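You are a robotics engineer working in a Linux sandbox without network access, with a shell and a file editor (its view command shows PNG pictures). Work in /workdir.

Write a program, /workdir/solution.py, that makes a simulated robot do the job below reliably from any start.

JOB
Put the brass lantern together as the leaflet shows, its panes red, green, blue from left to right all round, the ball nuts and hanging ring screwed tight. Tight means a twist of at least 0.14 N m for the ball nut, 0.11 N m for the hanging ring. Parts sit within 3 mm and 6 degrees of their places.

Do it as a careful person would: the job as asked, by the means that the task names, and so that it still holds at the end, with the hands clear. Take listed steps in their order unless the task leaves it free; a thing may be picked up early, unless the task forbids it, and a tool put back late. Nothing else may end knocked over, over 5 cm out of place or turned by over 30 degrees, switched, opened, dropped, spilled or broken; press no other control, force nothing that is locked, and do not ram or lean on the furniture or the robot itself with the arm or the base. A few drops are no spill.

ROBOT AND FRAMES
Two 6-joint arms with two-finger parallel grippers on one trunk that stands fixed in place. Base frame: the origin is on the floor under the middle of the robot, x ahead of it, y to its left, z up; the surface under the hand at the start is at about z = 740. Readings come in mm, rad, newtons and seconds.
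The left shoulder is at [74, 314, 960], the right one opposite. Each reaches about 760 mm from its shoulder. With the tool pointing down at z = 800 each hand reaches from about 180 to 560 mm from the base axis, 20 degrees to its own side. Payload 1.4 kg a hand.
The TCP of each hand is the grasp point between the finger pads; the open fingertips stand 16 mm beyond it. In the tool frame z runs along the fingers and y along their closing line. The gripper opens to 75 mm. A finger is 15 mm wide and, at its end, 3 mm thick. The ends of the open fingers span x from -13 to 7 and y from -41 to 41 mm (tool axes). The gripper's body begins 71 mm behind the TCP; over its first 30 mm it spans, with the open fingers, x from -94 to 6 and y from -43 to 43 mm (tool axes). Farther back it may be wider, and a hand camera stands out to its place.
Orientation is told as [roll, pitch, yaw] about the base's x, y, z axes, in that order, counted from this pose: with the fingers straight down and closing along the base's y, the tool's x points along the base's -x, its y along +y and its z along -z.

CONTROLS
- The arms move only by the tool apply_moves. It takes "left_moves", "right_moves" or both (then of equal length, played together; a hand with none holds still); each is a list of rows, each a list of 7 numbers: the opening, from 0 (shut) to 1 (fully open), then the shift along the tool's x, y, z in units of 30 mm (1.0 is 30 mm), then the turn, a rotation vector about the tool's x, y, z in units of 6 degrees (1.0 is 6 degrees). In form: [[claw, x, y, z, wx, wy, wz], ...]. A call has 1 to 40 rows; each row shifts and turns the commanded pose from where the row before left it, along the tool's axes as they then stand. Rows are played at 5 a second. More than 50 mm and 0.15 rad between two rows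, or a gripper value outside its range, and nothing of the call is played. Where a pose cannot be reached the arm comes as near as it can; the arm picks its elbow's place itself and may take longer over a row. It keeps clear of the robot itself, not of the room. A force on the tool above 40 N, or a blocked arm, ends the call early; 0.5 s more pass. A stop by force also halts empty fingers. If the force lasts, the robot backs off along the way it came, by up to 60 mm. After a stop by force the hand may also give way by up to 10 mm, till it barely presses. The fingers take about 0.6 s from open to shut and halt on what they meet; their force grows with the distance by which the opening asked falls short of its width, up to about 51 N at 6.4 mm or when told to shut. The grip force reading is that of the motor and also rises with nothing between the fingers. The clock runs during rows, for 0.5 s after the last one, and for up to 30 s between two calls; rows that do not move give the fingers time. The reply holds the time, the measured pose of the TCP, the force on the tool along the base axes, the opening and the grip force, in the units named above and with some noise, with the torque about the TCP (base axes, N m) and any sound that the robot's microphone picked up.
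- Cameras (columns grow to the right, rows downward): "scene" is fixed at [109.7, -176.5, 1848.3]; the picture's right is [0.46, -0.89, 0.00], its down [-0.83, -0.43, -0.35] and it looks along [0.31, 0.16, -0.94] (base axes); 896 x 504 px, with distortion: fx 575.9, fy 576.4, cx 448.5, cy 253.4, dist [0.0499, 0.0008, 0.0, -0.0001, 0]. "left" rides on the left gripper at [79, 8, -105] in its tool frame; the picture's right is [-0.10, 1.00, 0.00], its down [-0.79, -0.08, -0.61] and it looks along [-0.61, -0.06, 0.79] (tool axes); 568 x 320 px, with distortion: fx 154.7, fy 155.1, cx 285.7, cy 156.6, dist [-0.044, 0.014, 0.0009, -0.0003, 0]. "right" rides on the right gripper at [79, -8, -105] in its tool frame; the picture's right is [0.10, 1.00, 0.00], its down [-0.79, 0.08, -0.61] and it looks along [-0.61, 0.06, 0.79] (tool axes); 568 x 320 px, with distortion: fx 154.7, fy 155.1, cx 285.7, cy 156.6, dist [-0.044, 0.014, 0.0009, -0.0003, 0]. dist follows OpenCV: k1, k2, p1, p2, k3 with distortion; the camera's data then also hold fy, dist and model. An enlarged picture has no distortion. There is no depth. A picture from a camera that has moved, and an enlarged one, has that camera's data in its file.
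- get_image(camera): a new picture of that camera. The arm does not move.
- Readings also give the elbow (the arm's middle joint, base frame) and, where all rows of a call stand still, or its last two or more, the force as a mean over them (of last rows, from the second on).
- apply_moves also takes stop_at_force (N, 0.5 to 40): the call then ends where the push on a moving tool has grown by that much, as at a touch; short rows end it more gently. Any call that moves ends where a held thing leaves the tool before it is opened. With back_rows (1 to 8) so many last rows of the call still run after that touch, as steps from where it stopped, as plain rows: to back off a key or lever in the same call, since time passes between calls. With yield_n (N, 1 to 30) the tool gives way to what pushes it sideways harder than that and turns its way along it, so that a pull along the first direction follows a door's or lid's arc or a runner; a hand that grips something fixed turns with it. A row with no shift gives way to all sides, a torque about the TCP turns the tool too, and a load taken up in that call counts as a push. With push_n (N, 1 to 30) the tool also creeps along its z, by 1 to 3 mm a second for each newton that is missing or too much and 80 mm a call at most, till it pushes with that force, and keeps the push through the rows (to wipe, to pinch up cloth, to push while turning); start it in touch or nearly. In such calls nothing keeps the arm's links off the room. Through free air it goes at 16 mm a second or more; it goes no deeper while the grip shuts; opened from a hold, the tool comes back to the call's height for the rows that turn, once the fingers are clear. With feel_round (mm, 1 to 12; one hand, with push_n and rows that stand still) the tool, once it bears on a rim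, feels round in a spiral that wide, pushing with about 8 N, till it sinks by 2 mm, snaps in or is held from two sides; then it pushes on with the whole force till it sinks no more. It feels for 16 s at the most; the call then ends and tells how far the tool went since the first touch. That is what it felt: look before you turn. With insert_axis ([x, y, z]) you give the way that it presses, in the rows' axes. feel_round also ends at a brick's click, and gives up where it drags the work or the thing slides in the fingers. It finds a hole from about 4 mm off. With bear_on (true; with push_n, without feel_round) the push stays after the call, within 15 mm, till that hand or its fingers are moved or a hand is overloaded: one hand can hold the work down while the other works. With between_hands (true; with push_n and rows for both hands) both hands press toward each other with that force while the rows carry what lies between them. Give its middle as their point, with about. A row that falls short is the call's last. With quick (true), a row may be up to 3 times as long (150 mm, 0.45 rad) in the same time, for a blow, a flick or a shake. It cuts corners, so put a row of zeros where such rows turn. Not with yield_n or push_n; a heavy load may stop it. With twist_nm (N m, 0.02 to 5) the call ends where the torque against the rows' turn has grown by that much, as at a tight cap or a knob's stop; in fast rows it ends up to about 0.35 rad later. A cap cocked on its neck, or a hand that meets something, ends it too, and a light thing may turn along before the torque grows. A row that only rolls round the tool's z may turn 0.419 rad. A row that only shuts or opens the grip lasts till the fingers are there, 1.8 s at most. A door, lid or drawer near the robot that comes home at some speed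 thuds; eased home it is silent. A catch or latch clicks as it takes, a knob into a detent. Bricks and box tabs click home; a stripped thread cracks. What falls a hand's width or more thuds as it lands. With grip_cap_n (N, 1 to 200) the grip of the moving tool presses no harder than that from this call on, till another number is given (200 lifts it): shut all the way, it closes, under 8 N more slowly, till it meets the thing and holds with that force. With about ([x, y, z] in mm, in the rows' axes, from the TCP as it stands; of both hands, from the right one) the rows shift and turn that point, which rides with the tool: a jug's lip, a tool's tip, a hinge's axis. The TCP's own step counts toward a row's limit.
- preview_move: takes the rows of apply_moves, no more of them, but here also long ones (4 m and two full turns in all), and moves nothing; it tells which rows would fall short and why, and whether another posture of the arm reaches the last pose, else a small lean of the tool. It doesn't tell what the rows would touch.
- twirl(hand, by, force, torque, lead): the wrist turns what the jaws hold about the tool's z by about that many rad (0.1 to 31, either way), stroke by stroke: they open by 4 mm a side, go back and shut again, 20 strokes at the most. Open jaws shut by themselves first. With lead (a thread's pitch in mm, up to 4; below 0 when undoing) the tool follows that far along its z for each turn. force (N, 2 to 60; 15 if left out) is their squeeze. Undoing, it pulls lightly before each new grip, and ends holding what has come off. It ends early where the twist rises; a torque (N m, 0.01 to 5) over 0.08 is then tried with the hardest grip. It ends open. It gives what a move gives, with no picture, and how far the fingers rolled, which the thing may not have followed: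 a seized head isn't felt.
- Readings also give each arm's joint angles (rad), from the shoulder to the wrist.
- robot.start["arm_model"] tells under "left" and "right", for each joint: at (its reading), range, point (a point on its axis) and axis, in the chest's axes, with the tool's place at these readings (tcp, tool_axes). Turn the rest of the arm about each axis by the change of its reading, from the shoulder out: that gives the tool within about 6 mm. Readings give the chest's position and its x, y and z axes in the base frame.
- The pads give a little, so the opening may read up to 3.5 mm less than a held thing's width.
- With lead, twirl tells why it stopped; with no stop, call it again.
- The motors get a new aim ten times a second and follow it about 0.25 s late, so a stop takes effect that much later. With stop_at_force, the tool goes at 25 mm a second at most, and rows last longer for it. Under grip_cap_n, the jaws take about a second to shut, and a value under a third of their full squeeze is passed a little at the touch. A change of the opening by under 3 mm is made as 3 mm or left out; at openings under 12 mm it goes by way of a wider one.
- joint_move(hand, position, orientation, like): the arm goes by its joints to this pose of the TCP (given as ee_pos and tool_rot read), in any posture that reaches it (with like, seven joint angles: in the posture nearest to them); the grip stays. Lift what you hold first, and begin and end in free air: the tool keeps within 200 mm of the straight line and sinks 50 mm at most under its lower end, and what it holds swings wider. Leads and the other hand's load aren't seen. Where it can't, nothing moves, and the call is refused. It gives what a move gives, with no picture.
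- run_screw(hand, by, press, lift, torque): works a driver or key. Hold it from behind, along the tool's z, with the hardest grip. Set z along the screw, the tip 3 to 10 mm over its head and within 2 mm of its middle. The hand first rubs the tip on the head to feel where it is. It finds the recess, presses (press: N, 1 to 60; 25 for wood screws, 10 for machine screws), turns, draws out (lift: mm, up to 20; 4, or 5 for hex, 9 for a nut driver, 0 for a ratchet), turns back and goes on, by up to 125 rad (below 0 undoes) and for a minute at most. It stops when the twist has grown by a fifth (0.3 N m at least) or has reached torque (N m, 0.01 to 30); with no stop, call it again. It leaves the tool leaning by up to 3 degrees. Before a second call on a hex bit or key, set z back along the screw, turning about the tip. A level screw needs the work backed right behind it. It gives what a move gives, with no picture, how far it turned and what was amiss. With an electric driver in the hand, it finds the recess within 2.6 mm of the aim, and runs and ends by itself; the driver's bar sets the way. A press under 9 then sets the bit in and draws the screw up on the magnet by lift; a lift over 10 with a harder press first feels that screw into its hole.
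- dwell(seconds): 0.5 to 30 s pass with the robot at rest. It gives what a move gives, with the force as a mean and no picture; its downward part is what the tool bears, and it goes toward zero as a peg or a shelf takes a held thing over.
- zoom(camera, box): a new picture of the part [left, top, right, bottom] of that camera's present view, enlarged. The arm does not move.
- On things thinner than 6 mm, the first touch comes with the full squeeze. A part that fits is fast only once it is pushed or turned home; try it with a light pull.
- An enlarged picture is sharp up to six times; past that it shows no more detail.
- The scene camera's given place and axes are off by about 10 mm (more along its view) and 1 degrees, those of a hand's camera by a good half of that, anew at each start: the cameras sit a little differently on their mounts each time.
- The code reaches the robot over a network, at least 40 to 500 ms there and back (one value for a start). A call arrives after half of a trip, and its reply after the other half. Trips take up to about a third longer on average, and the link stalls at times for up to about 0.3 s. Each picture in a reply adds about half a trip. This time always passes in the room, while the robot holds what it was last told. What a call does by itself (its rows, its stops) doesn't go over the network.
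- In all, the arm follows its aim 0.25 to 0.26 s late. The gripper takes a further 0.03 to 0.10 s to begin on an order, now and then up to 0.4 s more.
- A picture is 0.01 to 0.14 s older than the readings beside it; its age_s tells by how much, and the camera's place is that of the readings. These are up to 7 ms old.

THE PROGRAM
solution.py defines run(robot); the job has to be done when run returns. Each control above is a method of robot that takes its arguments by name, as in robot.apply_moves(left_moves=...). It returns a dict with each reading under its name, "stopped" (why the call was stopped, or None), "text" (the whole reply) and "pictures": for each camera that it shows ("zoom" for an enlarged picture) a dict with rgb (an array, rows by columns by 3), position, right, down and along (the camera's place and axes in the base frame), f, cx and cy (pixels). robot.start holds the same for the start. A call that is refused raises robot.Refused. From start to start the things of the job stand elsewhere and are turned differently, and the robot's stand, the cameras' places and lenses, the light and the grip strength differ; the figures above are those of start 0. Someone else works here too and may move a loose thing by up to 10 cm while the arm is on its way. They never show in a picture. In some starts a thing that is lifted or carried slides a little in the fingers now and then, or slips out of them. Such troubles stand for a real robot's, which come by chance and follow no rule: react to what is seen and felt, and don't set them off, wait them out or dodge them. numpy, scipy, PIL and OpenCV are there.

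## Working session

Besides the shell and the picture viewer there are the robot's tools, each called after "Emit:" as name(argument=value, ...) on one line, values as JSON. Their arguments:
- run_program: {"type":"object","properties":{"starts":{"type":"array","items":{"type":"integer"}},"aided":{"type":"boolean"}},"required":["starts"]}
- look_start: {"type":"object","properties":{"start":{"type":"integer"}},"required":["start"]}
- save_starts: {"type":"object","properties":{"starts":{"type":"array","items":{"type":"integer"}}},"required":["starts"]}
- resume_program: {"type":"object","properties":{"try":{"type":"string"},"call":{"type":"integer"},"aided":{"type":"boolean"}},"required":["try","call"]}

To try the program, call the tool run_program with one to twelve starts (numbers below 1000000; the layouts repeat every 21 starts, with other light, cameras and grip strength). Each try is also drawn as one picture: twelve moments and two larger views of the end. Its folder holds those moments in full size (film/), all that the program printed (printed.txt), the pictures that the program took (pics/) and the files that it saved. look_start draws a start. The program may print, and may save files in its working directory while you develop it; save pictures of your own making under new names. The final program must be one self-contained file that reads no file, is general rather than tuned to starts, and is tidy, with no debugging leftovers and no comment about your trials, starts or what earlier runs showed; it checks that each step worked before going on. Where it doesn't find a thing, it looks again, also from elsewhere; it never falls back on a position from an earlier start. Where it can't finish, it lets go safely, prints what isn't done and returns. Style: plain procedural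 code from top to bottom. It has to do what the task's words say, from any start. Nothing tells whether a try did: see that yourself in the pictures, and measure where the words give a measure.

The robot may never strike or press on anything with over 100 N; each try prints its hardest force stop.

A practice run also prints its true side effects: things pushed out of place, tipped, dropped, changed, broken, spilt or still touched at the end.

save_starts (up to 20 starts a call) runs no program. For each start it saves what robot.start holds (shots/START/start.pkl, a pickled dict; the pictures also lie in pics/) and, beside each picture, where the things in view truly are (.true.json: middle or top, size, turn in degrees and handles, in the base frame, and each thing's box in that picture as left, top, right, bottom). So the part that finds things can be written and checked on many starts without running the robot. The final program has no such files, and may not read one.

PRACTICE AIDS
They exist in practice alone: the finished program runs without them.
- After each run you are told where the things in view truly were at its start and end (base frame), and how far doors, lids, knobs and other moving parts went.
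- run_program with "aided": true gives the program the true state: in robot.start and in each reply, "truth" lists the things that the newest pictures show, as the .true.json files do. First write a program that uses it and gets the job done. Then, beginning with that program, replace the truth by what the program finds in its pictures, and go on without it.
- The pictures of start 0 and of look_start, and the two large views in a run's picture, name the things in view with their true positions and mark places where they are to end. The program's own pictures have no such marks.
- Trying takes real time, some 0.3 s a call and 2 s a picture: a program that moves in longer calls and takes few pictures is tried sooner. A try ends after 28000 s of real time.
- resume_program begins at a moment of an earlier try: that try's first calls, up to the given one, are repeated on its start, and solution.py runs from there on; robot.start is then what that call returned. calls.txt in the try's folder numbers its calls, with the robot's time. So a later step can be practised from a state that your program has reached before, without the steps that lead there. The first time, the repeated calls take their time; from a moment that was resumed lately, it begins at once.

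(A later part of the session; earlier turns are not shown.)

```bash
cd /workdir; cat dev/src/80_build.py dev/src/90_main.py; cat dev/tools.py dev/log.py dev/e10.py dev/mk.sh dev/dog.py dev/ed.py
```

```text
# ---------------------------------------------------------------- setting the parts in

# How far over its seat a part first meets what guides it, how far down it then goes,
# and how far from its axis the guiding happens.
ENTRY = {'cup': (6, 0, 0), 'candle': (21, 0, 0), 'pane': (112, 0, 26), 'crown': (17, 0, 63),
         'dome': (8, 0, 40), 'nut': (9, 6, 0), 'ring': (9, 6, 0)}


def lantern():
    return joined(MODELS['frame'], *[moved(MODELS[part['kind']], part['seat']) for part in job['parts'] if 'seat' in part])


def watch(hand, target, facing=None):
    """Brings this hand's camera to where it sees the target from the side, clear of where the other hand will go."""
    worker = tool_pose(other(hand))
    side = unit((shoulder(hand)[:3, 3] - target) * (1, 1, 0))
    if facing is not None:
        side = unit(side + np.copysign(1.2, side @ facing) * facing)
    swept = [drum(108, -200, -40, shift(z=-drop) @ worker) for drop in (0, 120)]
    return any(take_viewpoint(hand, target, distance, side + 0.45 * Z, spread, margin=15, keep_off=swept)
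               for distance, spread in ((240, 0.3), (330, 0.6)))


def measure(hand, part, pose, target):
    """The frame and the part, fitted to what both cameras show round the target."""
    kind = part['kind']
    views = [snap(eye, target, max(SIZE[kind] + 20, 50)) for eye in (hand, other(hand))]
    frame = body(lantern(), job['frame']['pose'], at(target), 2.0, 0.5 * DEG)
    found = loose_body(kind, pose, 3.0, 3 * DEG)
    fit(views, [frame, found], (8, 6, 4, 3, 2, 1.4, 1, 1), [0.01, 1.5])
    return frame, found


def held_pose(hand):
    return tool_pose(hand) @ inv(arms[hand]['part']['grip'])


def steer(hand, part, seat, height, tolerance):
    """Brings the held part over its seat at that height. Gives the seat's pose as this arm sees it, or None."""
    kind, place = part['kind'], job['frame']['pose'] @ seat
    target = (place @ shift(z=height + (20 if kind == 'pane' else 0)))[:3, 3]
    for attempt, gain in enumerate((1, 0.8, 0.6, 0.6, 0)):
        base, found = measure(hand, part, held_pose(hand), target)
        if not holds(hand, WIDTH[kind]) or min(base['score'], found['score']) < 0.25:
            return None
        place, part['grip'] = base['pose'] @ seat, inv(found['pose']) @ tool_pose(hand)
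        error = untwist(inv(place @ shift(z=height)) @ found['pose'])
        miss = np.hypot(norm(error[:2]), ENTRY[kind][2] * error[5]) + 12 * norm(error[3:5])
        if not gain or (abs(error[2]) < 2.5 and miss < tolerance * (1 + attempt / 4)):
            break
        take_up_slack(hand)
        glide(hand, between(found['pose'], place @ shift(z=height), [gain])[0] @ part['grip'])
    return place if miss < 4 else None


def height_over(hand, place):
    return (inv(place) @ held_pose(hand))[2, 3]


def enter(hand, part, place):
    """Dabs the part onto its place, each time a little elsewhere, until it goes in."""
    entry, end, _ = ENTRY[part['kind']]
    take_up_slack(hand)
    top, down = goal_pose(hand), shift(z=entry - 8 - height_over(hand, place))
    for attempt in range(7):
        aside = spin(Z, 2.4 * attempt) @ shift(0.5 * attempt ** 0.5) @ spin(Z, -2.4 * attempt) @ top
        glide(hand, *[aside, aside][:2 * attempt], down @ aside, pace=0.1)
        if height_over(hand, place) < max(entry - 3.5, end + 1):
            return True
    glide(hand, top)
    return False


def lower(hand, part, place):
    """Lowers a part that has entered, a little at a time, until it sits. Tells whether it does."""
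    end, stalls = ENTRY[part['kind']][1], 0
    for _ in range(8):
        height = height_over(hand, place)
        if height < end + 1.5 or stalls == 3:
            break
        step = min(height - end + 2, 35)
        take_up_slack(hand)
        glide(hand, shift(z=-step) @ goal_pose(hand), pace=0.15)
        if height - height_over(hand, place) < step / 2:
            stalls += 1
            glide(hand, shift(z=step / 2 + 3) @ goal_pose(hand))
    return height_over(hand, place) < end + 2.5


def bring_over(hand, part, seat):
    """Carries the held part to just above the frame. Gives the best way round for it, or None."""
    kind, seats = part['kind'], seats_like(part['kind'], seat)
    costs = seat_costs(hand, part, seats, part['grip'][None])[0]
    seat = seats[costs.argmin()]
    over = job['frame']['pose'] @ seat @ shift(z=STAGES[kind][0])
    park(other(hand))
    if costs.min() == np.inf or not travel(hand, shift(z=12) @ over @ part['grip']):
        return None
    take_up_slack(hand)
    glide(hand, shift(z=1.5) @ over @ part['grip'], pace=0.15)
    return seat if watch(other(hand), over[:3, 3] - Z * STAGES[kind][0] / 4, over[:3, 1] if kind == 'pane' else None) else None


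def set_in(hand, part, seat):
    kind, stages = part['kind'], STAGES[part['kind']]
    seat = bring_over(hand, part, seat)
    if seat is None:
        return False
    place = job['frame']['pose'] @ seat
    for height in stages + stages[-1:] * 3:
        if abs(height - height_over(hand, place)) > 5:
            glide(hand, shift(z=height - height_over(hand, place)) @ goal_pose(hand), pace=0.15)
        place = steer(hand, part, seat, height, 0.9 if height == stages[-1] else 2.0)
        if place is None:
            return False
        if height == stages[-1] and enter(hand, part, place) and lower(hand, part, place):
            break
    else:
        return False
    tight = kind not in TIGHT or screw(hand, part, seat, place)
    let_go(hand, WIDTH[kind] + 12, Z * {'cup': 110, 'candle': 85, 'ring': 52}.get(kind, 35))
    if kind == 'ring':
        seat = seat @ spin(Z, yaw_over(hand, place))
    seated = is_seated(hand, part, seat) and tight
    park(other(hand))
    return seated


def is_seated(hand, part, seat):
    pose = job['frame']['pose'] @ seat
    base, found = measure(hand, part, pose, (pose @ shift(z=HEIGHT[part['kind']] / 2))[:3, 3])
    measured = inv(base['pose']) @ found['pose']
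    error = untwist(inv(seat) @ measured)
    part['pose'] = job['frame']['pose'] @ measured
    if found['score'] > 0.25 and norm(error[:3]) < 3 and norm(error[3:5]) < 4 * DEG:
        part['seat'] = seat @ shift(*error[:2])
    return 'seat' in part


def install(part, seat):
    hand = 'left' if part['kind'] in ('pane', 'nut', 'ring') else 'right'
    for _ in range(7):
        park(other(hand))
        view = locate(hand, part)
        picked = pick_for(hand, part, seat, view)
        if picked is None:
            stand_up(hand, part, view)
        elif picked:
            if set_in(hand, part, seat):
                return
            if arms[hand]['part'] is not None and still_holds(hand, WIDTH[part['kind']]):
                break
    raise RuntimeError('the %s could not be set in' % part['kind'])


# ---------------------------------------------------------------- screwing

# The twist to give, well over what counts as tight, and what the wrist's own friction adds to its reading.
TIGHT = {'nut': 0.25, 'ring': 0.21}
WRIST_DRAG = 0.06


def sweep(hand, place):
    """The yaw about the place's axis at which a stroke can begin, and how far the hand can turn from there."""
    yaws = around(120)
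    q = joints_for(hand, place @ screw_grip(yaws, 4))
    order = np.argsort(-SIDE[hand] * q[:, 5])
    run = max(np.split(order, np.flatnonzero(leeway(q[order]) < 0.01)), key=len)[1:]
    return yaws[run[0]], (len(run) - 1) * yaws[1]


def yaw_over(hand, place, near=0.0):
    return near + heading_of((inv(place @ spin(Z, near)) @ tool_pose(hand) @ DOWN)[:3, 0])


def roll(hand, place, start, end, height, **options):
    """Turns the hand about the place's axis from one yaw to the other."""
    count = int(abs(end - start) / 0.33) + 2
    speeds = np.minimum(np.minimum(np.arange(count) + 1, count - np.arange(count)) / 2, 1)
    yaws = start + (end - start) * np.cumsum(speeds) / speeds.sum()
    return play(hand, list(joints_for(hand, place @ screw_grip(yaws, height))), quick=True, **options)


def twist_felt(hand):
    return job['readings'][hand + '_moment'][2] - WRIST_DRAG


def tighten(hand, kind, place, yaw, last):
    """Turns on in small steps with a hard grip. Gives the greatest twist felt."""
    set_fingers(hand, 0, grip_cap_n=60)
    felt = 0.0
    for step, end in enumerate(np.arange(yaw - 0.08, last, -0.08)[:10]):
        roll(hand, place, end + 0.08, end, -0.5)
        felt = max(felt, twist_felt(hand))
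        if felt > TIGHT[kind] or (step > 3 and felt < 0.07):
            break
    return felt


def screw(hand, part, seat, place):
    """Screws the part down stroke by stroke, and tightens it. Tells whether it is tight."""
    kind, height = part['kind'], ENTRY[part['kind']][1]
    first, span = sweep(hand, place)
    stride = min(span - 0.5, PI) if kind == 'ring' else span - 0.4
    set_fingers(hand, 0, grip_cap_n=30)
    for stroke in range(24):
        start = yaw_over(hand, place, first - span / 2)
        free = start < first - stride or roll(hand, place, start, first - stride, height - 1.5, twist_nm=0.1)
        yaw = yaw_over(hand, place, first - span / 2)
        height = max(height - (start - yaw) / (2 * PI), 0)
        if height < 1.5 and (not free or twist_felt(hand) > 0.08):
            if tighten(hand, kind, place, yaw, first - span) > 0.8 * TIGHT[kind]:
                return True
            yaw = yaw_over(hand, place, first - span / 2)
        set_fingers(hand, 54 if kind == 'ring' else 31)
        again = first if kind == 'nut' else yaw + PI if yaw + PI < first + 0.2 else yaw
        roll(hand, place, yaw, min(again, first), height)
        if stroke % 4 == 0 or height < 1:
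            pose = place @ shift(z=height) @ spin(Z, again)
            base, found = measure(hand, part, pose, pose[:3, 3])
            place, offset = base['pose'] @ seat, (inv(base['pose'] @ seat) @ found['pose'])[:3, 3]
            if found['score'] < 0.3 or norm(offset[:2]) > 3:
                return False
            height = max(offset[2], 0)
            settle(hand, place @ screw_grip(min(again, first), height))
        set_fingers(hand, 0, grip_cap_n=30)
        if not holds(hand, WIDTH[kind]):
            return False
    return False


# ---------------------------------------------------------------- the job

def parts_of(kind, colour=None):
    return [part for part in job['parts'] if part['kind'] == kind and colour in (None, part['colour'])]


def install_next(kind, seat, colour=None):
    """Sets in the loose part of that kind that is easiest to get at. Gives its seat."""
    loose = [part for part in parts_of(kind, colour) if 'seat' not in part]
    part = min(loose, key=lambda part: norm(middle_of(part) - shoulder('left')[:3, 3]))
    install(part, seat)
    return part['seat']


def get_ready():
    find_frame()
    follow_frame('left', 7)
    park('left')
    if not sight_frame('right', 7):
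        follow_frame('right', 7)
    park('right')
    find_parts([{'kind': kind, 'colour': colour} for kind, colour in PARTS])
    map_room()
    fetch_frame()


def fit_panes():
    """The three panes at the back first, then those in front; seen from outside they run red, green, blue."""
    back = 2 * np.argmax((job['frame']['pose'] @ SIDES[1::2])[:, 0, 0])
    for index, colour in enumerate(('blue', 'red', 'green') * 2):
        install_next('pane', SIDES[(back + index) % 6] @ shift(SLOT, 0, FLOOR) @ spin(Z, PI / 2), colour)


def assemble():
    cup = install_next('cup', shift(z=FLOOR))
    install_next('candle', cup @ shift(z=3))
    fit_panes()
    install_next('crown', shift(z=POST_TOP))
    for stud in STUDS:
        install_next('nut', stud @ shift(z=POST_TOP + 8))
    dome = install_next('dome', shift(z=POST_TOP))
    install_next('ring', within_reach('left', dome @ shift(z=86)))


def run(robot):
    set_up(robot)
    get_ready()
    assemble()

# ================================================================ development only
import pickle as _pk, time as _tm, os as _os2, sys as _sy
np.set_printoptions(precision=2, suppress=True, linewidth=200)
DEV = {'calls': 0, 'views': [], 'truth': {}, 't0': _tm.time(), 'n': 0}
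_call = call
def call(control, **a):
    r = _call(control, **a); DEV['calls'] += 1
    if r.get('truth'): DEV['truth'] = r['truth']
    if r.get('stopped') or 'short' in r['text']:
        print('   !', control, r.get('stopped'), [l for l in r['text'].split('\n') if 'short' in l])
    if r.get('sound'): print('   sound', r['sound'])
    for l in r['text'].split('\n'):
        if 'sound' in l or 'heard' in l: print('   ~', l)
    return r
_make_view = make_view
def make_view(hand, picture):
    v = _make_view(hand, picture); v['rgb'] = picture['rgb']; v['id'] = DEV['calls']; v['truth'] = DEV['truth']
    DEV['views'].append({'hand': hand, 'picture': {k: x for k, x in picture.items() if k != 'rgb'}, 'id': v['id'], 'truth': DEV['truth'], 'errors': {h: arms[h]['errors'].copy() for h in SIDE},
                         'readings': {k: x for k, x in job['readings'].items() if k not in ('pictures', 'text', 'arm_model', 'truth')}})
    return v
def say(*a): print('[%d %.0fs r%.0f c%.0f]' % (DEV['calls'], job['readings']['t'], _tm.time() - DEV['t0'], _tm.process_time()), *a, flush=True)
def overlay(view, items, scale=1, gamma=.7):
    img = cv2.resize((255 * (view['rgb'][..., ::-1] / 255.) ** gamma).astype(np.uint8), None, fx=scale, fy=scale, interpolation=cv2.INTER_CUBIC)
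    if not items: return img
    C = inv(view['camera']); faces = apply(C, np.concatenate([apply(T, m['faces']) for m, T in items] + [view['blinds']]))
    for m, T in items:
        p, _ = outline(m, C @ T, 4 / scale * norm((C @ T)[:3, 3]) / view['lens'][0, 0]); p = p[p[:, 2] > 20]
        u = ((project(view['lens'], p) + .5) * scale - .5).round().astype(int); k = (u >= 0).all(1) & (u < img.shape[1::-1]).all(1)
        k[k] = ~hidden(p[k], faces); img[u[k, 1], u[k, 0]] = (255, 255, 0)
    return img
def sheet(ims, c, path='/tmp/a.png'):
    h = max(i.shape[0] for i in ims); w = max(i.shape[1] for i in ims)
    ims = [np.pad(i, ((0, h - i.shape[0]), (0, w - i.shape[1]), (0, 0))) for i in ims]; ims += [ims[0] * 0] * (-len(ims) % c)
    cv2.imwrite(path, np.vstack([np.hstack(ims[i:i + c]) for i in range(0, len(ims), c)]))
def checkpoint(name):
    say('checkpoint', name)
    _pk.dump(({k: v for k, v in job.items() if k != 'robot'}, arms, DEV['calls']), open('cp_%s.pkl' % name, 'wb'))
def restore(path, robot=None):
    DEV['dir'] = _os2.path.dirname(path); j, a, n = _pk.load(open(path, 'rb')); job.clear(); job.update(j); arms.update(a); DEV['calls'] = n; job['robot'] = robot
    if robot is not None: print('restored at call', n, 'offset', np.array(robot.start['left_ee_pos']) - job['readings']['left_ee_pos'] if 'left_ee_pos' in robot.start else None)
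def save_views(): _pk.dump(DEV['views'], open('views.pkl', 'wb')); _pk.dump(DEV.get('fits'), open('fits.pkl', 'wb')); _pk.dump(DEV.get('lag'), open('lag.pkl', 'wb'))
def replay(rec, errors=None):
    job['readings'] = rec['readings']; DEV['truth'] = rec['truth']; DEV['calls'] = rec['id']
    for h in SIDE: arms[h]['errors'] = (errors or rec['errors'])[h]
    pic = dict(rec['picture'])
    if 'rgb' not in pic: pic['rgb'] = cv2.imread(rec['file'])[..., ::-1]
    v = make_view(rec['hand'], pic); DEV['views'].clear(); return v
def show(T): return '%s tilt %.1f yaw %.1f' % (T[:3, 3].round(1), tilt_of(T) / DEG, heading_of(T[:3, 0]) / DEG)
def six(T): return untwist(T) / np.r_[1, 1, 1, DEG, DEG, DEG]
NAMES = {'frame': 'lantern frame', 'pane': 'lantern pane', 'cup': 'candle cup', 'candle': 'lantern candle', 'crown': 'crown plate', 'dome': 'lantern dome', 'nut': 'ball nut', 'ring': 'hanging ring'}
def versus(truth, parts=None):
    f = [t for t in truth if t['name'] == NAMES['frame']][0]; F = job['frame']['pose']
    dy = (np.radians(f['yaw']) - heading_of(F[:3, 0]) + PI / 3) % (2 * PI / 3) - PI / 3
    W = shift(*f['centre'][:2]) @ spin(Z, dy) @ shift(-F[0, 3], -F[1, 3]); out = ['frame yaw %.1f' % (dy / DEG)]
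    for p in parts or job['parts'][1:]:
        c = apply(W @ pose_of(p), MODELS[p['kind']]['faces'].reshape(-1, 3)); c = (c.min(0) + c.max(0)) / 2
        ts = [t for t in truth if t['name'] == NAMES[p['kind']]]
        if not ts: out.append(p['kind'] + ' ?'); continue
        t = min(ts, key=lambda t: norm(t['centre'] - c))
        out.append('%s%s %s t%.0f/%s' % (p['kind'], p['colour'][0] if p['kind'] == 'pane' else '', (c - t['centre']).round().astype(int).tolist(), tilt_of(pose_of(p)) / DEG, t.get('tilt', '')))
    return '; '.join(out)

# ---- logging wrappers
DEV['fits'] = []; DEV['lag'] = []; DEV['start'] = int(_os2.getcwd().split('start')[-1].split('_')[0]) if 'start' in _os2.getcwd() else -1
def _wrap(name, after):
    f = globals()[name]
    def g(*a, **k):
        r = f(*a, **k)
        try: after(r, *a, **k)
        except Exception as e: print('log error', name, repr(e))
        return r
    globals()[name] = g
_fit = fit
def fit(views, bodies, *a, **k):
    before = [{x: b[x] for x in ('pose', 'pivot', 'sigma')} for b in bodies]
    _fit(views, bodies, *a, **k)
    kinds = [next((n for n, m in MODELS.items() if m is b['model']), 'lantern') for b in bodies]
    DEV['fits'].append(dict(by=_sy._getframe(1).f_code.co_name, ids=[v['id'] for v in views], kinds=kinds, before=before, after=[b['pose'] for b in bodies],
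        scores=[b['score'] for b in bodies], each=[b['scores'] for b in bodies], seats=[(p['kind'], p['seat']) for p in job['parts'] if 'seat' in p], args=(a, k)))
def _t(part):
    try: return versus(DEV['truth'], [part]).split('; ')[1]
    except Exception: return ''
_wrap('locate', lambda r, h, p: say('located', p['kind'], show(p['pose']), 'sc %.2f' % DEV['fits'][-1]['scores'][0]))
_wrap('grasp', lambda r, h, p, g, w, v: say('grasp', h, p['kind'], r, 'gap %.1f' % gap(h), 'sc', np.array([f['scores'][0] for f in DEV['fits'][-2:]]), 'moved', six(inv(DEV['fits'][-2]['before'][0]['pose']) @ DEV['fits'][-1]['after'][0]).round(1), 'pitch %.0f' % (180 - tilt_of(tool_pose(h)) / DEG)))
_wrap('put_down', lambda r, h, rest, w: say('put down', r, show(rest)))
_wrap('pull_frame', lambda r, s: say('pulled', s.round(), show(job['frame']['pose'])))
_wrap('is_seated', lambda r, h, p, s: say('SEATED' if r else 'NOT SEATED', p['kind'], six(inv(s) @ inv(job['frame']['pose']) @ p['pose']).round(1), np.array(DEV['fits'][-1]['scores'])))
for _n in ('travel', 'take_viewpoint', 'lift', 'stand_up', 'set_in', 'sight_frame', 'glide'):
    _wrap(_n, lambda r, *a, _n=_n, **k: r or say('failed:', _n, a[0], 'from', _sy._getframe(2).f_code.co_name))
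_steer = steer
def steer(hand, part, seat, height, tol):
    n = len(DEV['fits']); g = part['grip']; r = _steer(hand, part, seat, height, tol)
    say('steer', part['kind'], height, 'grip change', six(g @ inv(part['grip'])).round(1), '' if r is not None else 'FAILED')
    for f in DEV['fits'][n:]:
        print('      ', f['ids'][0], six(inv(f['after'][0] @ seat @ shift(z=height)) @ f['after'][1]).round(1), np.ravel(f['each']), 'frame', six(inv(f['before'][0]['pivot']) @ f['after'][0] @ inv(f['before'][0]['pose']) @ f['before'][0]['pivot']).round(1))
    return r
_install = install
def install(part, seat):
    DEV['n'] += 1; checkpoint('%d%s' % (DEV['n'], part['kind'])); _install(part, seat)
_height_over = height_over; DEV['hs'] = []
def height_over(hand, place):
    h = _height_over(hand, place); e = six(inv(place) @ held_pose(hand)).round(1)
    if not DEV['hs'] or DEV['hs'][-1][0] != DEV['calls']: DEV['hs'].append((DEV['calls'], '%.1f(%.1f %.1f F%.0f)' % (h, e[0], e[1], job['readings'][hand + '_wrist_force'][2])))
    return h
def _hs(name):
    def f(r, *a): say(name, r, ' '.join(x[1] for x in DEV['hs'])); DEV['hs'].clear()
    return f
_wrap('enter', _hs('enter')); _wrap('lower', _hs('lower'))
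_wrap('tighten', lambda r, h, *a: say('tighten %.2f' % r, ' '.join(DEV.pop('tw', []))))
_wrap('screw', lambda r, *a: say('screw', r, ' '.join(DEV.pop('tw', []))))
_wrap('roll', lambda r, h, p, a, b, z, **k: b < a and DEV.setdefault('tw', []).append('%.1f/%.2f/%.2f%s' % (z, a - yaw_over(h, p, b), twist_felt(h), '' if r else '!')))
import traceback
_install2 = install
def install(part, seat):
    try: _install2(part, seat)
    except TimeoutError: raise
    except Exception:
        say('GAVE UP', part['kind']); traceback.print_exc(limit=-2)
        DEV['fails'] = DEV.get('fails', 0) + 1
        if DEV['fails'] > 3: raise
        for h in SIDE:
            if arms[h]['part'] is not None:
                glide(h, shift(z=30) @ goal_pose(h)); travel(h, shift(290, 440 * SIDE[h], 880) @ DOWN); arms[h]['part'] = None; set_fingers(h, 10 if part['kind'] == 'cup' else 60)
            park(h)
        part['seat'] = seat; job['parts'] = [p for p in job['parts'] if p is not part]
    save_views()
def run(robot):
    try:
        set_up(robot); get_ready(); checkpoint('ready')
        for h in SIDE: print(h, np.degrees(arms[h]['errors'][:6]), arms[h]['errors'][6:9], arms[h]['errors'][12:15])
        assemble()
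    finally:
        say('end'); save_views(); print(' ' * 1500 + '.')
#!/bin/bash
# mk.sh LIMIT extra.py : development build
cd /workdir/dev; cat src/*.py tools.py > lib.py
[ -n "$2" ] && (echo LIMIT=$1; cat dog.py lib.py ${@:2}) > ../solution.py; python3 -m py_compile lib.py ../solution.py
import threading as _th, os as _os, signal as _sg, sys as _sys, faulthandler as _fh
_LIMIT=LIMIT
def _bark(*a): raise TimeoutError('watchdog')
try:
    _sg.signal(_sg.SIGALRM,_bark);_sg.alarm(_LIMIT)
except Exception as _e: print('no alarm',_e)
_fh.dump_traceback_later(_LIMIT+40,exit=True,file=open('hang.txt','w'))
def sub(f,a,b):
    f='/workdir/dev/src/'+{'1':'10_geometry','2':'20_models','3':'30_arm','4':'40_plan','5':'50_vision','6':'60_find','7':'70_grip','8':'80_build','9':'90_main'}[str(f)]+'.py'
    s=open(f).read(); assert s.count(a)==1,(f,a,s.count(a)); open(f,'w').write(s.replace(a,b))
```

View /workdir/start0/pics/000_scene.png

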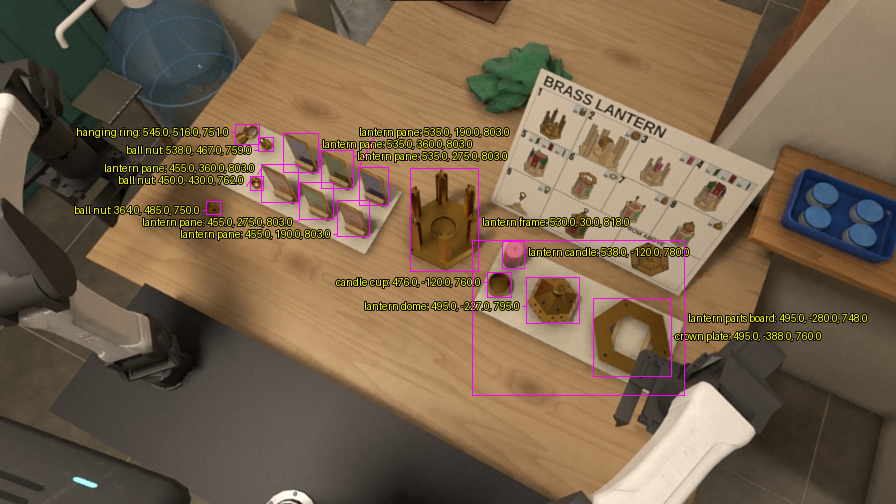

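```bash
cd /workdir/runs; ls; cut -c1-220 014_start0/printed.txt | head -230
```

```text
002_start0
003_start0
004_start0
004_start2
005_start2
006_start2
007_start2
008_start10
008_start2
009_start0
009_start2
010_start0
010_start2
010_start3
010_start5
011_start2
011_start5
012_start0
013_start5
014_start0
014_start2
[78 152s r144 c26] grasp right frame True gap 24.1 sc [0.59 0.59] moved [ 0.1 -1.8  0.4  0.2 -0.2 -0.2] pitch 41
[92 175s r166 c27] failed: sight_frame right from follow_frame
[96 181s r172 c28] pulled [-250.    0.    0.] [353.9 -15.7 740. ] tilt 0.0 yaw 78.4
[103 194s r181 c29] grasp right frame True gap 24.1 sc [0.64 0.64] moved [-0.5  2.4 -0.6  0.2  0.1  0.1] pitch 46
[109 204s r190 c30] pulled [-69.   0.   0.] [312.2 -34.4 740. ] tilt 0.0 yaw 46.0
[116 218s r201 c31] grasp left frame True gap 24.1 sc [0.62 0.63] moved [-0.8 -0.4 -0.2  0.3  0.2  0.1] pitch 40
[122 236s r215 c33] pulled [-27. 144.   0.] [283.  117.2 740. ] tilt 0.0 yaw 45.8
[140 279s r246 c38] checkpoint ready
left [-0.41  0.3   0.02  0.06  0.87 -1.46] [ 1.16  0.08 -0.83] [1.09 2.6  0.79]
right [-0.22  0.25  0.58 -2.49 -2.21 -0.5 ] [-1.16 -0.08  2.15] [1.65 1.44 0.14]
[140 279s r246 c38] checkpoint 1cup
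[143 284s r249 c38] located cup [ 480.6 -117.6  749.6] tilt 0.3 yaw -13.0 sc 0.61
[149 299s r259 c38] grasp right cup True gap 31.7 sc [0.59 0.61] moved [-0.5  1.6  0.1 -0.6 -0.8 -0. ] pitch 15
[159 315s r277 c38] steer cup 136 grip change [-1.6  1.7 -2.2  3.4 -4.  -0. ] 
       155 [-2.3  3.8 -0.6  3.7 -3.4 -0.1] [0.66 0.67 0.53 0.55] frame [0.9 0.6 0.7 0.2 0.1 0. ]
       158 [ 1.  -0.5  0.4 -0.1 -0.9  0.1] [0.65 0.67 0.54 0.58] frame [ 0.6  0.9  0.5  0.1 -0.1  0. ]
[162 319s r281 c39] steer cup 50 grip change [-0.8 -0.1 -0.8 -0.1  1.9  0. ] 
       161 [-0.   0.6 -0.1 -0.1  1.2  0.1] [0.63 0.62 0.47 0.5 ] frame [0.4 0.6 0.6 0.1 0.  0. ]
[177 328s r295 c40] steer cup 11 grip change [-4.6 -1.  -3.  -1.2  1.4  0. ] 
       164 [-1.7 -0.9  3.2 -1.1  2.1  0. ] [0.61 0.61 0.   0.5 ] frame [ 0.2 -0.1 -0.4  0.  -0.   0.1]
       167 [ 2.   1.5  0.3  0.  -0.3 -0.1] [0.63 0.61 0.   0.54] frame [ 0.7 -0.3 -0.5 -0.  -0.1 -0. ]
       170 [ 1.9  1.1 -0.5  0.1 -0.7  0. ] [0.62 0.61 0.   0.54] frame [ 0.7 -0.5 -0.7 -0.1 -0.2  0.1]
       173 [ 1.8  1.  -0.4  0.2 -0.4  0.1] [0.63 0.61 0.   0.54] frame [ 1.8 -0.9 -0.4 -0.  -0.1 -0. ]
       176 [ 1.4 -0.4 -0.5 -0.1 -0.5  0.3] [0.63 0.61 0.   0.55] frame [ 1.6 -0.9 -0.5 -0.1 -0.1 -0.1]
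[179 332s r299 c40] enter True 138.3(-0.4 1.1 F1) 136.4(1.0 -0.5 F-1) 49.9(-0.0 0.6 F1) 10.5(1.4 -0.4 F5) 7.2(3.8 2.5 F21) -2.2(-3.7 -0.3 F4)
[179 332s r299 c40] lower True -2.2(-3.7 -0.3 F4)
[183 336s r304 c40] SEATED cup [-2.4 -0.8 -1.  -2.9  1.5 -0.3] [0.63 0.46]
[184 339s r305 c40] checkpoint 2candle
[187 344s r308 c40] located candle [ 544.1 -113.2  748.2] tilt 0.5 yaw -0.8 sc 0.59
[196 355s r316 c41] grasp right candle True gap 34.6 sc [0.55 0.59] moved [-0.5 -0.2  0.  -0.4 -0.   0. ] pitch 18
[206 369s r333 c41] steer candle 134 grip change [-0.2 -0.6 -1.2 -0.4 -0.4  0. ] 
       202 [-3.9 -0.2 -0.2 -0.3  0.1 -0.4] [0.65 0.65 0.56 0.62] frame [ 2.3  0.7  0.6  0.2 -0.   0.1]
       205 [-0.   1.1  2.  -0.2 -0.5  0.1] [0.65 0.65 0.58 0.6 ] frame [ 2.4  0.2  0.1  0.1 -0.   0.1]
[215 377s r344 c42] steer candle 26 grip change [-0.2 -0.2 -0.2 -0.2  0.2  0. ] 
       208 [ 0.7  0.7  0.1 -0.6 -0.2  0.1] [0.61 0.63 0.57 0.58] frame [ 2.1 -0.1  0.9  0.2 -0.   0.1]
       211 [ 0.4 -1.  -2.1 -0.3  0.  -0. ] [0.6  0.63 0.57 0.58] frame [1.9 0.2 1.3 0.3 0.1 0.1]
       214 [ 0.4 -0.1 -0.3 -0.  -0.  -0. ] [0.6  0.63 0.56 0.57] frame [1.6 1.2 1.9 0.3 0.  0.1]
[216 379s r345 c42] enter True 135.8(-1.3 -0.2 F1) 136.0(-0.0 1.1 F-4) 25.7(0.4 -0.1 F-0) 13.5(-0.0 -1.0 F-0)
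[217 381s r347 c42] lower True 13.5(-0.0 -1.0 F-0) -0.2(0.4 -1.1 F5)
[221 385s r352 c42] SEATED candle [ 1.3 -0.1  1.7  0.1 -0.6 -0.2] [0.65 0.6 ]
[222 389s r355 c42] checkpoint 3pane
[225 397s r361 c43] located pane [539.2 367.3 746. ] tilt 1.5 yaw 89.8 sc 0.60
[234 409s r370 c43] grasp left pane True gap 4.3 sc [0.68 0.65] moved [ 3.   2.9  1.6 -0.6  0.2 -0.4] pitch 18
[244 424s r392 c43] steer pane 116 grip change [ 1.7  0.7  1.7  0.5  0.4 -0.6] 
       240 [ 0.   1.4  4.1  0.4  0.2 -0.9] [0.66 0.63 0.66 0.69] frame [ 0.6  0.4 -0.5 -0.   0.2  0.1]
       243 [ 0.8 -0.1  0.2 -0.1  0.1  0.1] [0.66 0.64 0.67 0.67] frame [ 0.5  0.2 -0.6  0.   0.2  0. ]
[245 426s r394 c43] enter True 117.8(-0.7 0.5 F-0) 116.2(0.8 -0.1 F1) 104.4(0.0 -0.1 F2)
[253 438s r411 c43] lower True 104.4(0.0 -0.1 F2) 70.1(0.8 -0.5 F1) 34.5(1.5 -0.3 F1) 5.0(0.9 0.0 F17) 2.0(1.0 2.4 F26) 4.8(0.7 -1.0 F16) 2.0(0.8 2.0 F26) 4.8(1.0 -0.8 F16) 1.1(1.5 2.2 F26)
[257 441s r415 c44] NOT SEATED pane [ 4.5 -0.6 -0.5 -0.4 -2.7 -2.7] [0.67 0.64]
[258 446s r417 c44] failed: set_in left from install
[323 531s r501 c49] GAVE UP pane
Traceback (most recent call last):
  File "solution.py", line 1059, in locate
    find_parts([part])
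    ~~~~~~~~~~^^^^^^^^
  File "solution.py", line 1032, in find_parts
    raise RuntimeError('not found: ' + ', '.join(part['kind'] for part in missing))
RuntimeError: not found: pane
[325 540s r506 c49] checkpoint 4pane
[328 543s r509 c49] located pane [458.  370.1 744.2] tilt 1.9 yaw 90.7 sc 0.57
[334 553s r516 c50] grasp left pane True gap 4.3 sc [0.56 0.58] moved [ 0.7  3.6  1.6 -1.  -0.7 -0.2] pitch 17
[348 574s r544 c51] steer pane 116 grip change [-0.6  0.9  1.8  0.8  0.2 -1.6] 
       341 [-1.9 -0.8  5.7  0.2 -0.1 -1.3] [0.65 0.59 0.63 0.63] frame [-0.2 -0.9 -0.7 -0.  -0.   0.2]
       344 [ 0.3  1.  -0.1  0.5  0.1 -1. ] [0.65 0.6  0.61 0.61] frame [ 0.  -0.7 -0.9  0.1 -0.1  0. ]
       347 [ 0.6  0.6 -1.   0.4  0.2 -0. ] [0.65 0.59 0.62 0.62] frame [ 0.  -1.1 -0.5  0.  -0.1  0.1]
[349 576s r546 c51] enter True 117.9(-0.7 -2.1 F0) 115.0(0.6 0.6 F0) 104.0(-0.0 -0.0 F0)
[352 582s r554 c51] lower True 104.0(-0.0 -0.0 F0) 68.9(-0.2 0.8 F1) 33.1(-0.5 0.4 F0) -1.0(-0.4 -0.2 F4)
[356 585s r558 c52] SEATED pane [ 0.8 -0.3 -0.8 -0.4 -0.3 -1.4] [0.63 0.68]
[357 589s r560 c52] checkpoint 5pane
[360 594s r564 c52] located pane [457.4 283.1 745.9] tilt 2.0 yaw 91.6 sc 0.57
[366 603s r571 c52] grasp left pane True gap 4.3 sc [0.68 0.63] moved [-3.4  0.7 -0.8 -1.1  1.2 -1.1] pitch 16
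[379 619s r595 c53] steer pane 116 grip change [-2.1 -1.3 -5.7 -0.2  2.8 -1.2] 
       372 [-0.7 -0.1 -2.8  0.   2.9 -1.5] [0.65 0.65 0.58 0.68] frame [ 0.8  0.1 -0.7  0.3  0.   0.3]
       375 [-1.5 -0.1 -0.3  0.6  0.5 -0.8] [0.65 0.65 0.57 0.69] frame [ 0.8  0.3 -0.7  0.3  0.1  0.3]
       378 [-0.8 -0.3  0.2 -0.1  0.   0.8] [0.65 0.65 0.59 0.68] frame [ 0.9 -0.3 -0.5  0.3 -0.   0.1]
[380 621s r597 c53] enter True 118.6(0.7 0.7 F2) 116.2(-0.8 -0.3 F1) 103.6(0.3 -1.0 F2)
[383 628s r606 c53] lower True 103.6(0.3 -1.0 F2) 69.3(-0.0 -1.1 F3) 33.9(0.5 -0.6 F1) -0.1(0.9 -1.6 F5)
[387 630s r610 c53] SEATED pane [ 1.6  0.1 -0.7  0.3 -0.1 -0.2] [0.64 0.7 ]
[388 635s r613 c53] checkpoint 6pane
[391 639s r617 c54] located pane [542.4 201.1 745.6] tilt 0.4 yaw 91.4 sc 0.61
[400 652s r628 c54] grasp left pane True gap 4.3 sc [0.7  0.66] moved [-2.1  4.2  1.5 -0.3 -0.2 -0.9] pitch 22
[410 669s r650 c55] steer pane 116 grip change [-2.5 -0.6 -0.5 -0.   0.5  0.6] 
       406 [-1.8 -1.3  2.   0.2  0.7  0.5] [0.65 0.54 0.66 0.65] frame [ 0.5  0.7 -1.1  0.3  0.3  0.1]
       409 [-0.6  0.6  0.3  0.3  0.1  0.3] [0.65 0.53 0.64 0.67] frame [ 0.5  0.8 -1.1  0.3  0.3  0.1]
[411 671s r652 c55] enter True 117.6(-0.0 -0.7 F1) 116.3(-0.6 0.6 F0) 104.0(-0.6 0.6 F-2)
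[414 678s r660 c55] lower True 104.0(-0.6 0.6 F-2) 69.4(-0.2 0.4 F0) 34.2(-0.6 0.5 F0) 0.0(-0.7 0.1 F8)
[418 681s r664 c56] SEATED pane [-1.3 -0.1 -0.1  0.2  0.5 -2. ] [0.58 0.67]
[419 685s r667 c56] checkpoint 7pane
[422 690s r671 c56] located pane [454.7 198.1 746.5] tilt 3.7 yaw 91.6 sc 0.54
[429 703s r680 c56] grasp left pane True gap 4.3 sc [0.45 0.56] moved [-3.9 -1.6 -2.3 -1.4  2.1 -2.8] pitch 5
[439 717s r698 c57] steer pane 116 grip change [ 1.6 -0.4  3.9 -0.1  0.2 -1.1] 
       435 [ 2.1  0.1  6.9 -0.1  0.8 -1.5] [0.65 0.64 0.63 0.66] frame [ 0.  -0.3 -0.2 -0.1  0.1  0.2]
       438 [ 0.4 -0.4 -0.3 -0.1 -0.6  0.4] [0.65 0.64 0.64 0.66] frame [-0.4 -0.5 -0.5  0.   0.1  0. ]
[440 719s r700 c57] enter True 118.9(0.7 0.7 F-1) 115.7(0.4 -0.4 F0) 104.5(0.4 -0.3 F1)
[443 726s r708 c57] lower True 104.5(0.4 -0.3 F1) 68.9(0.4 -0.2 F-0) 34.3(0.5 -0.3 F-0) 1.0(0.9 -0.3 F8)
[447 728s r712 c58] SEATED pane [-0.2  0.2 -0.2 -0.2  0.3 -0.1] [0.63 0.67]
[448 732s r714 c58] checkpoint 8pane
[451 737s r718 c58] located pane [539.6 280.6 744.7] tilt 1.3 yaw 90.3 sc 0.56
[460 748s r726 c58] grasp left pane True gap 4.3 sc [0.62 0.48] moved [ 3.2  4.9 -1.3  2.1 -1.5  0.3] pitch 15
[476 766s r754 c60] steer pane 116 grip change [-7.1 -1.1 -3.6 -0.1  4.9 -1.8] 
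       466 [-3.4 -4.  -1.8 -0.8  4.5 -2.3] [0.65 0.65 0.61 0.69] frame [-0.  -1.4  0.   0.1  0.2 -0.1]
       469 [-3.3  4.   0.2  0.7  0.8  0.2] [0.65 0.64 0.63 0.69] frame [ 1.5 -0.3 -0.2 -0.   0.2  0.2]
       472 [-1.   2.1  0.1  0.5  0.2  0.3] [0.65 0.65 0.62 0.68] frame [ 1.   0.1 -0.3  0.1  0.2  0.1]
       475 [-0.5  1.2  0.4  0.2  0.2  0.3] [0.66 0.64 0.63 0.69] frame [ 1.3  0.3 -0.4  0.1  0.2  0.2]
[477 768s r756 c60] enter True 117.7(3.1 -1.2 F1) 116.4(-0.5 1.2 F-2) 104.2(0.5 -0.2 F0)
[480 775s r766 c60] lower True 104.2(0.5 -0.2 F0) 69.8(0.5 0.0 F1) 34.5(0.1 -0.4 F1) 0.7(0.1 -0.3 F4)
[484 777s r770 c60] SEATED pane [-1.8 -1.7 -0.1 -0.7  1.7 -2.1] [0.66 0.67]
[485 782s r773 c60] checkpoint 9crown
[488 788s r778 c61] located crown [ 502.  -385.1  755.7] tilt 0.2 yaw 30.2 sc 0.69
[497 798s r787 c61] grasp right crown True gap 28.1 sc [0.68 0.7 ] moved [ 0.4  0.8 -0.5 -0.  -0.2  0.1] pitch 1
[507 814s r806 c62] steer crown 21 grip change [ 1.2  0.4 -2.2  0.7  0.5  0.2] 
       503 [ 3.1  1.2 -0.5  1.   0.4 -0.3] [0.62 0.65 0.68 0.68] frame [ 2.1 -0.4  0.4  0.1 -0.   0.2]
       506 [ 1.   0.1 -1.6  0.2  0.1  0.1] [0.59 0.65 0.66 0.68] frame [ 2.5 -0.5  0.6  0.1 -0.2  0.2]
[508 817s r809 c62] enter True 23.1(-0.2 0.6 F-1) 19.4(1.0 0.1 F-1) 9.7(0.6 -0.1 F-1)
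[509 818s r810 c62] lower True 9.7(0.6 -0.1 F-1) -0.3(0.8 -0.2 F3)
[513 821s r814 c62] SEATED crown [-0.1 -0.3 -0.5  0.1 -0.2  0.1] [0.66 0.68]
[514 824s r817 c62] checkpoint 10nut
[517 833s r825 c62] located nut [365.5 483.  747.2] tilt 55.4 yaw 110.7 sc 0.38
[524 847s r838 c65] grasp left nut True gap 24.1 sc [0.31 0.28] moved [-5.2  2.7  0.4 -2.1 11.   0. ] pitch 38
[531 861s r852 c65] put down True [298.1 480.  741. ] tilt 0.0 yaw 90.0
[538 870s r861 c66] located nut [288.2 530.6 756.1] tilt 111.3 yaw 168.8 sc 0.66
[547 882s r871 c67] grasp left nut True gap 21.1 sc [0.67 0.69] moved [-0.  -0.9 -2.8 -0.2 -0.1  0. ] pitch 37
[553 898s r886 c67] put down True [298.1 473.4 745.9] tilt 27.0 yaw 90.0
[556 901s r889 c67] located nut [298.8 473.9 740.4] tilt 2.7 yaw -10.1 sc 0.61
[563 910s r896 c67] grasp left nut True gap 20.8 sc [0.61 0.63] moved [ 0.1 -1.1  1.6 -0.4  0.1 -0. ] pitch 2
[576 924s r916 c68] steer nut 13 grip change [-0.3  0.4 -1.  -0.  -0.3  0. ] 
       569 [-0.3 -0.   3.   0.2  0.3  0. ] [0.66 0.68 0.59 0.5 ] frame [-0.3  0.4 -0.6 -0.   0.  -0. ]
       572 [ 1.1 -0.4  0.2 -0.3 -0.  -0. ] [0.65 0.68 0.59 0.46] frame [ 0.4  0.8 -0.6 -0.   0.   0.1]
       575 [-0.2 -0.7 -1.6 -0.4 -0.6  0.1] [0.65 0.68 0.61 0.49] frame [ 0.2  1.  -0.3 -0.   0.1  0.1]
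[577 927s r919 c68] enter True 16.2(-0.4 -0.6 F1) 11.4(-0.2 -0.7 F-3) 5.4(0.9 -0.9 F12)
[577 927s r919 c68] lower True 5.4(0.9 -0.9 F12)
   ! apply_moves stopped in row 8 (left hand): the torque grew by the amount asked; the commanded pose is now the measured one []
[635 1035s r1065 c70] tighten 0.40 4.5/2.69/-0.01 4.1/3.73/0.06 3.5/3.73/0.00 2.9/3.73/0.02 2.3/3.73/0.02 1.6/3.73/0.02 1.0/3.72/-0.03 0.4/3.73/-0.05 -0.2/3.73/0.05 -0.8/3.73/0.01 -1.4/1.73/-0.17! -0.5/0.04/0.09 -0.5/0.0
[635 1035s r1065 c70] screw True 
[639 1038s r1068 c70] SEATED nut [ 0.1  0.3  0.   1.   0.4 -0.1] [0.62 0.61]
[640 1042s r1071 c70] checkpoint 11nut
[643 1047s r1075 c71] located nut [451.2 440.8 747.8] tilt 1.8 yaw 7.3 sc 0.63
[650 1056s r1081 c71] grasp left nut True gap 20.8 sc [0.61 0.66] moved [-0.9 -1.8  1.5  0.  -0.2 -0. ] pitch 2
[660 1072s r1102 c72] steer nut 13 grip change [ 0.   0.4 -0.2  0.5  0.2  0. ] 
       656 [-1.2 -0.1  0.9  0.9 -0.3 -0.1] [0.69 0.67 0.53 0.51] frame [ 0.1  0.1 -0.9 -0.1  0.4  0.1]
       659 [-0.6  0.1 -0.3  0.4  0.2 -0. ] [0.69 0.67 0.54 0.54] frame [ 0.4  0.4 -0.7 -0.   0.4  0.2]
[661 1074s r1105 c72] enter True 13.2(-1.1 -0.4 F-0) 12.7(-0.6 0.1 F-1) 5.6(-0.4 -0.5 F14)
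[661 1074s r1105 c72] lower True 5.6(-0.4 -0.5 F14)
   ! apply_moves stopped in row 3 (left hand): the torque grew by the amount asked; the commanded pose is now the measured one []
[725 1187s r1256 c74] tighten 0.37 4.5/2.79/0.04 3.9/3.83/0.00 3.3/3.83/0.03 2.7/3.83/-0.02 2.1/3.83/-0.02 1.5/3.84/-0.04 0.9/3.83/0.00 0.3/3.83/0.01 -0.4/3.84/-0.04 -1.0/3.83/0.00 -1.5/6.82/-0.14! -0.5/0.06/0.03 -0.5/0.
[725 1187s r1256 c74] screw True 
[729 1190s r1259 c75] SEATED nut [ 0.1  0.2 -0.1  1.5 -0.1  0. ] [0.68 0.61]
[730 1194s r1261 c75] checkpoint 12nut
[733 1200s r1267 c76] located nut [540.1 472.4 751.5] tilt 18.5 yaw 11.4 sc 0.38
[736 1204s r1270 c76] grasp left nut False gap 39.3 sc [0.38 0.29] moved [ -1.   -1.7   9.6  -0.2 -15.3   0.7] pitch 19
[739 1206s r1273 c76] located nut [533.8 464.4 761.3] tilt 97.8 yaw -110.2 sc 0.49
[746 1218s r1281 c77] grasp left nut True gap 20.5 sc [0.64 0.66] moved [  0.9  -1.8  -0.8 -12.5 -10.1  -0. ] pitch 22
[752 1228s r1292 c77] put down True [290.9 467.5 753.4] tilt 97.0 yaw -120.0
[755 1231s r1295 c77] located nut [289.5 465.5 751. ] tilt 88.0 yaw -21.9 sc 0.62
[764 1242s r1304 c78] grasp left nut True gap 20.8 sc [0.62 0.66] moved [-0.1  0.5 -1.9 -0.1  0.3  0. ] pitch 31
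[770 1257s r1319 c78] put down True [298.1 477.7 742.7] tilt 9.0 yaw 90.0
[773 1262s r1324 c78] located nut [297.6 476.5 741.9] tilt 1.7 yaw 1.3 sc 0.63
[779 1271s r1331 c78] grasp left nut True gap 20.5 sc [0.61 0.65] moved [ 0.6  1.  -0.3  0.2 -0.3  0. ] pitch 2
[789 1286s r1351 c80] steer nut 13 grip change [-0.4  0.6 -1.3  0.9  1.  -0. ] 
       785 [-2.1 -0.1  1.1  0.7  0.4  0. ] [0.65 0.66 0.61 0.58] frame [ 0.7  0.9 -0.3 -0.2  0.3  0.1]
       788 [-0.6  0.3 -1.2  0.3  0.6  0.1] [0.65 0.66 0.61 0.58] frame [ 0.7  0.8 -0.1 -0.2  0.3  0.1]
[790 1289s r1355 c80] enter True 14.9(-0.6 -0.1 F0) 11.8(-0.6 0.3 F0) 4.9(-1.1 -0.2 F10)
[790 1289s r1355 c80] lower True 4.9(-1.1 -0.2 F10)
   ! apply_moves stopped in row 7 (left hand): the torque grew by the amount asked; the commanded pose is now the measured one []
[847 1402s r1519 c83] tighten 0.28 4.5/2.74/-0.03 3.7/3.73/0.05 3.1/3.73/0.00 2.5/3.73/0.03 1.9/3.73/0.01 1.3/3.74/-0.03 0.7/3.73/0.04 0.1/3.73/-0.07 -0.5/3.73/0.01 -1.2/3.73/-0.02 -1.5/1.77/-0.20! -0.5/0.04/0.18 -0.5/0.
[847 1402s r1519 c83] screw True 
[851 1405s r1523 c83] SEATED nut [-0.1 -0.4 -0.2 -0.9 -0.6  0.1] [0.66 0.65]
[852 1409s r1526 c83] checkpoint 13dome
[855 1415s r1530 c84] located dome [ 500.9 -221.5  746.6] tilt 0.4 yaw 0.7 sc 0.60
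[862 1425s r1540 c84] grasp right dome True gap 20.8 sc [0.59 0.62] moved [ 0.8 -0.1  1.1  0.1 -0.5 -0.4] pitch 29
[872 1443s r1565 c85] steer dome 42 grip change [ 0.  -0.4 -0.2  0.2  0.6 -0. ] 
       868 [-1.9  3.3  0.3  0.6  0.9  0. ] [0.63 0.65 0.59 0.51] frame [ 1.7  1.8  0.1  0.1 -0.   0. ]
       871 [ 0.4  0.9 -0.4  0.   0.1 -0. ] [0.65 0.66 0.59 0.5 ] frame [ 2.3  1.4  0.4  0.2 -0.2 -0.1]
[881 1448s r1577 c87] steer dome 13 grip change [-0.1  0.1 -0.2  0.1  0.3  0.1] 
       874 [ 0.6  0.6  0.6 -0.2  0.5  0.4] [0.63 0.66 0.56 0.54] frame [ 2.2  1.3  0.1  0.2 -0.1 -0.1]
       877 [-0.7  0.9 -1.7  0.2  0.3 -0.1] [0.62 0.66 0.59 0.52] frame [ 2.7  1.4  0.6  0.2 -0.  -0.1]
       880 [ 0.1 -1.1  1.  -0.1 -0.2 -0.2] [0.61 0.64 0.56 0.48] frame [ 0.7  1.6 -0.5  0.2  0.   0.2]
[882 1451s r1581 c87] enter True 42.8(-0.5 1.5 F0) 41.6(0.4 0.9 F-2) 14.0(0.1 -1.1 F-5) 2.3(-0.1 -1.7 F2)
[888 1457s r1592 c87] lower False 2.3(-0.1 -1.7 F2) 0.8(0.9 -3.6 F9) 2.8(0.0 -2.5 F-3) 1.3(0.8 -3.8 F8) 2.7(0.6 -3.0 F-3) 1.4(1.2 -3.3 F5) 3.2(0.1 -3.1 F-3)
[891 1458s r1596 c87] steer dome 13 grip change [-1.7  1.3  0.   0.8  1.3  0.6] 
       890 [-0.4 -0.4 -0.9  0.6  0.7  0.3] [0.63 0.66 0.57 0.51] frame [ 2.6  1.1  0.2  0.1 -0.1 -0. ]
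[892 1461s r1599 c87] enter True 3.2(0.1 -3.1 F-3) 12.1(-0.4 -0.4 F-3) 1.2(0.1 -0.5 F3)
[892 1461s r1599 c87] lower True 1.2(0.1 -0.5 F3)
[896 1464s r1604 c88] SEATED dome [ 0.8 -1.2  1.   0.1  0.   0.1] [0.67 0.62]
[897 1470s r1608 c88] checkpoint 14ring
[900 1477s r1614 c88] located ring [522.3 536.2 752.7] tilt 90.9 yaw 64.8 sc 0.62
[906 1486s r1620 c88] grasp left ring True gap 34.0 sc [0.6  0.62] moved [-1.9 -1.5  1.7 -0.2 -0.2  1.3] pitch 18
[914 1499s r1635 c88] put down True [275.8 467.1 753.4] tilt 97.0 yaw 120.0
[917 1502s r1638 c88] located ring [274.9 471.  758.5] tilt 112.9 yaw 113.3 sc 0.51
[926 1516s r1649 c89] grasp left ring False gap 56.4 sc [0.61 0.57] moved [ 0.7 -8.3  0.5 -9.2 -4.  13.2] pitch 24
[926 1516s r1649 c89] failed: stand_up left from install
[929 1520s r1651 c89] located ring [265.6 484.3 751.5] tilt 103.8 yaw 100.9 sc 0.58
[932 1524s r1654 c89] failed: glide left from grasp
   ! apply_moves None ['left hand out of reach, approached as far as the arm can: row 8 (row 8: joint 4 at its end (1 is at the shoulder); short by 4.0 mm and 0.0 rad)']
[934 1527s r1656 c89] failed: glide left from let_go
[934 1527s r1656 c89] grasp left ring False gap 56.4 sc [0.55 0.48] moved [-0.4  2.2 -1.9 13.2  0.4 -3.1] pitch 29
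[934 1527s r1656 c89] failed: stand_up left from install
[937 1531s r1660 c89] located ring [265.8 483.3 753.1] tilt 103.4 yaw 100.2 sc 0.61
[940 1535s r1664 c90] failed: glide left from grasp
   ! apply_moves None ['left hand out of reach, approached as far as the arm can: row 8 (row 8: joint 4 at its end (1 is at the shoulder); short by 5.0 mm and 0.0 rad)']
[942 1538s r1666 c90] failed: glide left from let_go
[942 1538s r1666 c90] grasp left ring False gap 56.4 sc [0.56 0.45] moved [ 1.   3.1 -1.8 16.   0.4  0.7] pitch 29
[942 1538s r1666 c90] failed: stand_up left from install
[945 1543s r1671 c90] located ring [265.4 482.8 754.6] tilt 103.8 yaw 100.0 sc 0.62
[948 1547s r1677 c90] failed: glide left from grasp
   ! apply_moves None ['left hand out of reach, approached as far as the arm can: row 7 (row 7: joint 4 at its end (1 is at the shoulder); short by 4.0 mm and 0.0 rad)']
[950 1550s r1680 c90] failed: glide left from let_go
[950 1550s r1680 c90] grasp left ring False gap 56.4 sc [0.55 0.5 ] moved [ 1.1  0.7 -0.8 14.3  0.5  0.9] pitch 29
[950 1550s r1680 c90] failed: stand_up left from install
[953 1554s r1683 c90] located ring [266.3 483.9 752.4] tilt 103.9 yaw 99.6 sc 0.58
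[956 1558s r1686 c90] failed: glide left from grasp
   ! apply_moves None ['left hand out of reach, approached as far as the arm can: row 8 (row 8: joint 4 at its end (1 is at the shoulder); short by 4.0 mm and 0.0 rad)']
[958 1561s r1688 c90] failed: glide left from let_go
[958 1561s r1688 c90] grasp left ring False gap 56.4 sc [0.57 0.48] moved [-0.1  1.  -2.4 13.4  1.7 -5.7] pitch 29
[958 1561s r1688 c90] failed: stand_up left from install
[961 1564s r1691 c91] located ring [264.7 481.7 758.6] tilt 109.6 yaw 108.0 sc 0.52
[970 1578s r1702 c91] grasp left ring False gap 56.1 sc [0.58 0.51] moved [ 1.4 -6.7 -0.8 -3.9 -4.3 -8.5] pitch 28
[970 1578s r1702 c91] failed: stand_up left from install
[970 1578s r1702 c91] GAVE UP ring
Traceback (most recent call last):
  File "solution.py", line 1724, in install
    DEV['n'] += 1; checkpoint('%d%s' % (DEV['n'], part['kind'])); _install(part, seat)
                                                                  ~~~~~~~~^^^^^^^^^^^^
  File "solution.py", line 1498, in install
    raise RuntimeError('the %s could not be set in' % part['kind'])
RuntimeError: the ring could not be set in
[972 1581s r1703 c91] end
                                                                                                                                                                                                                            
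```

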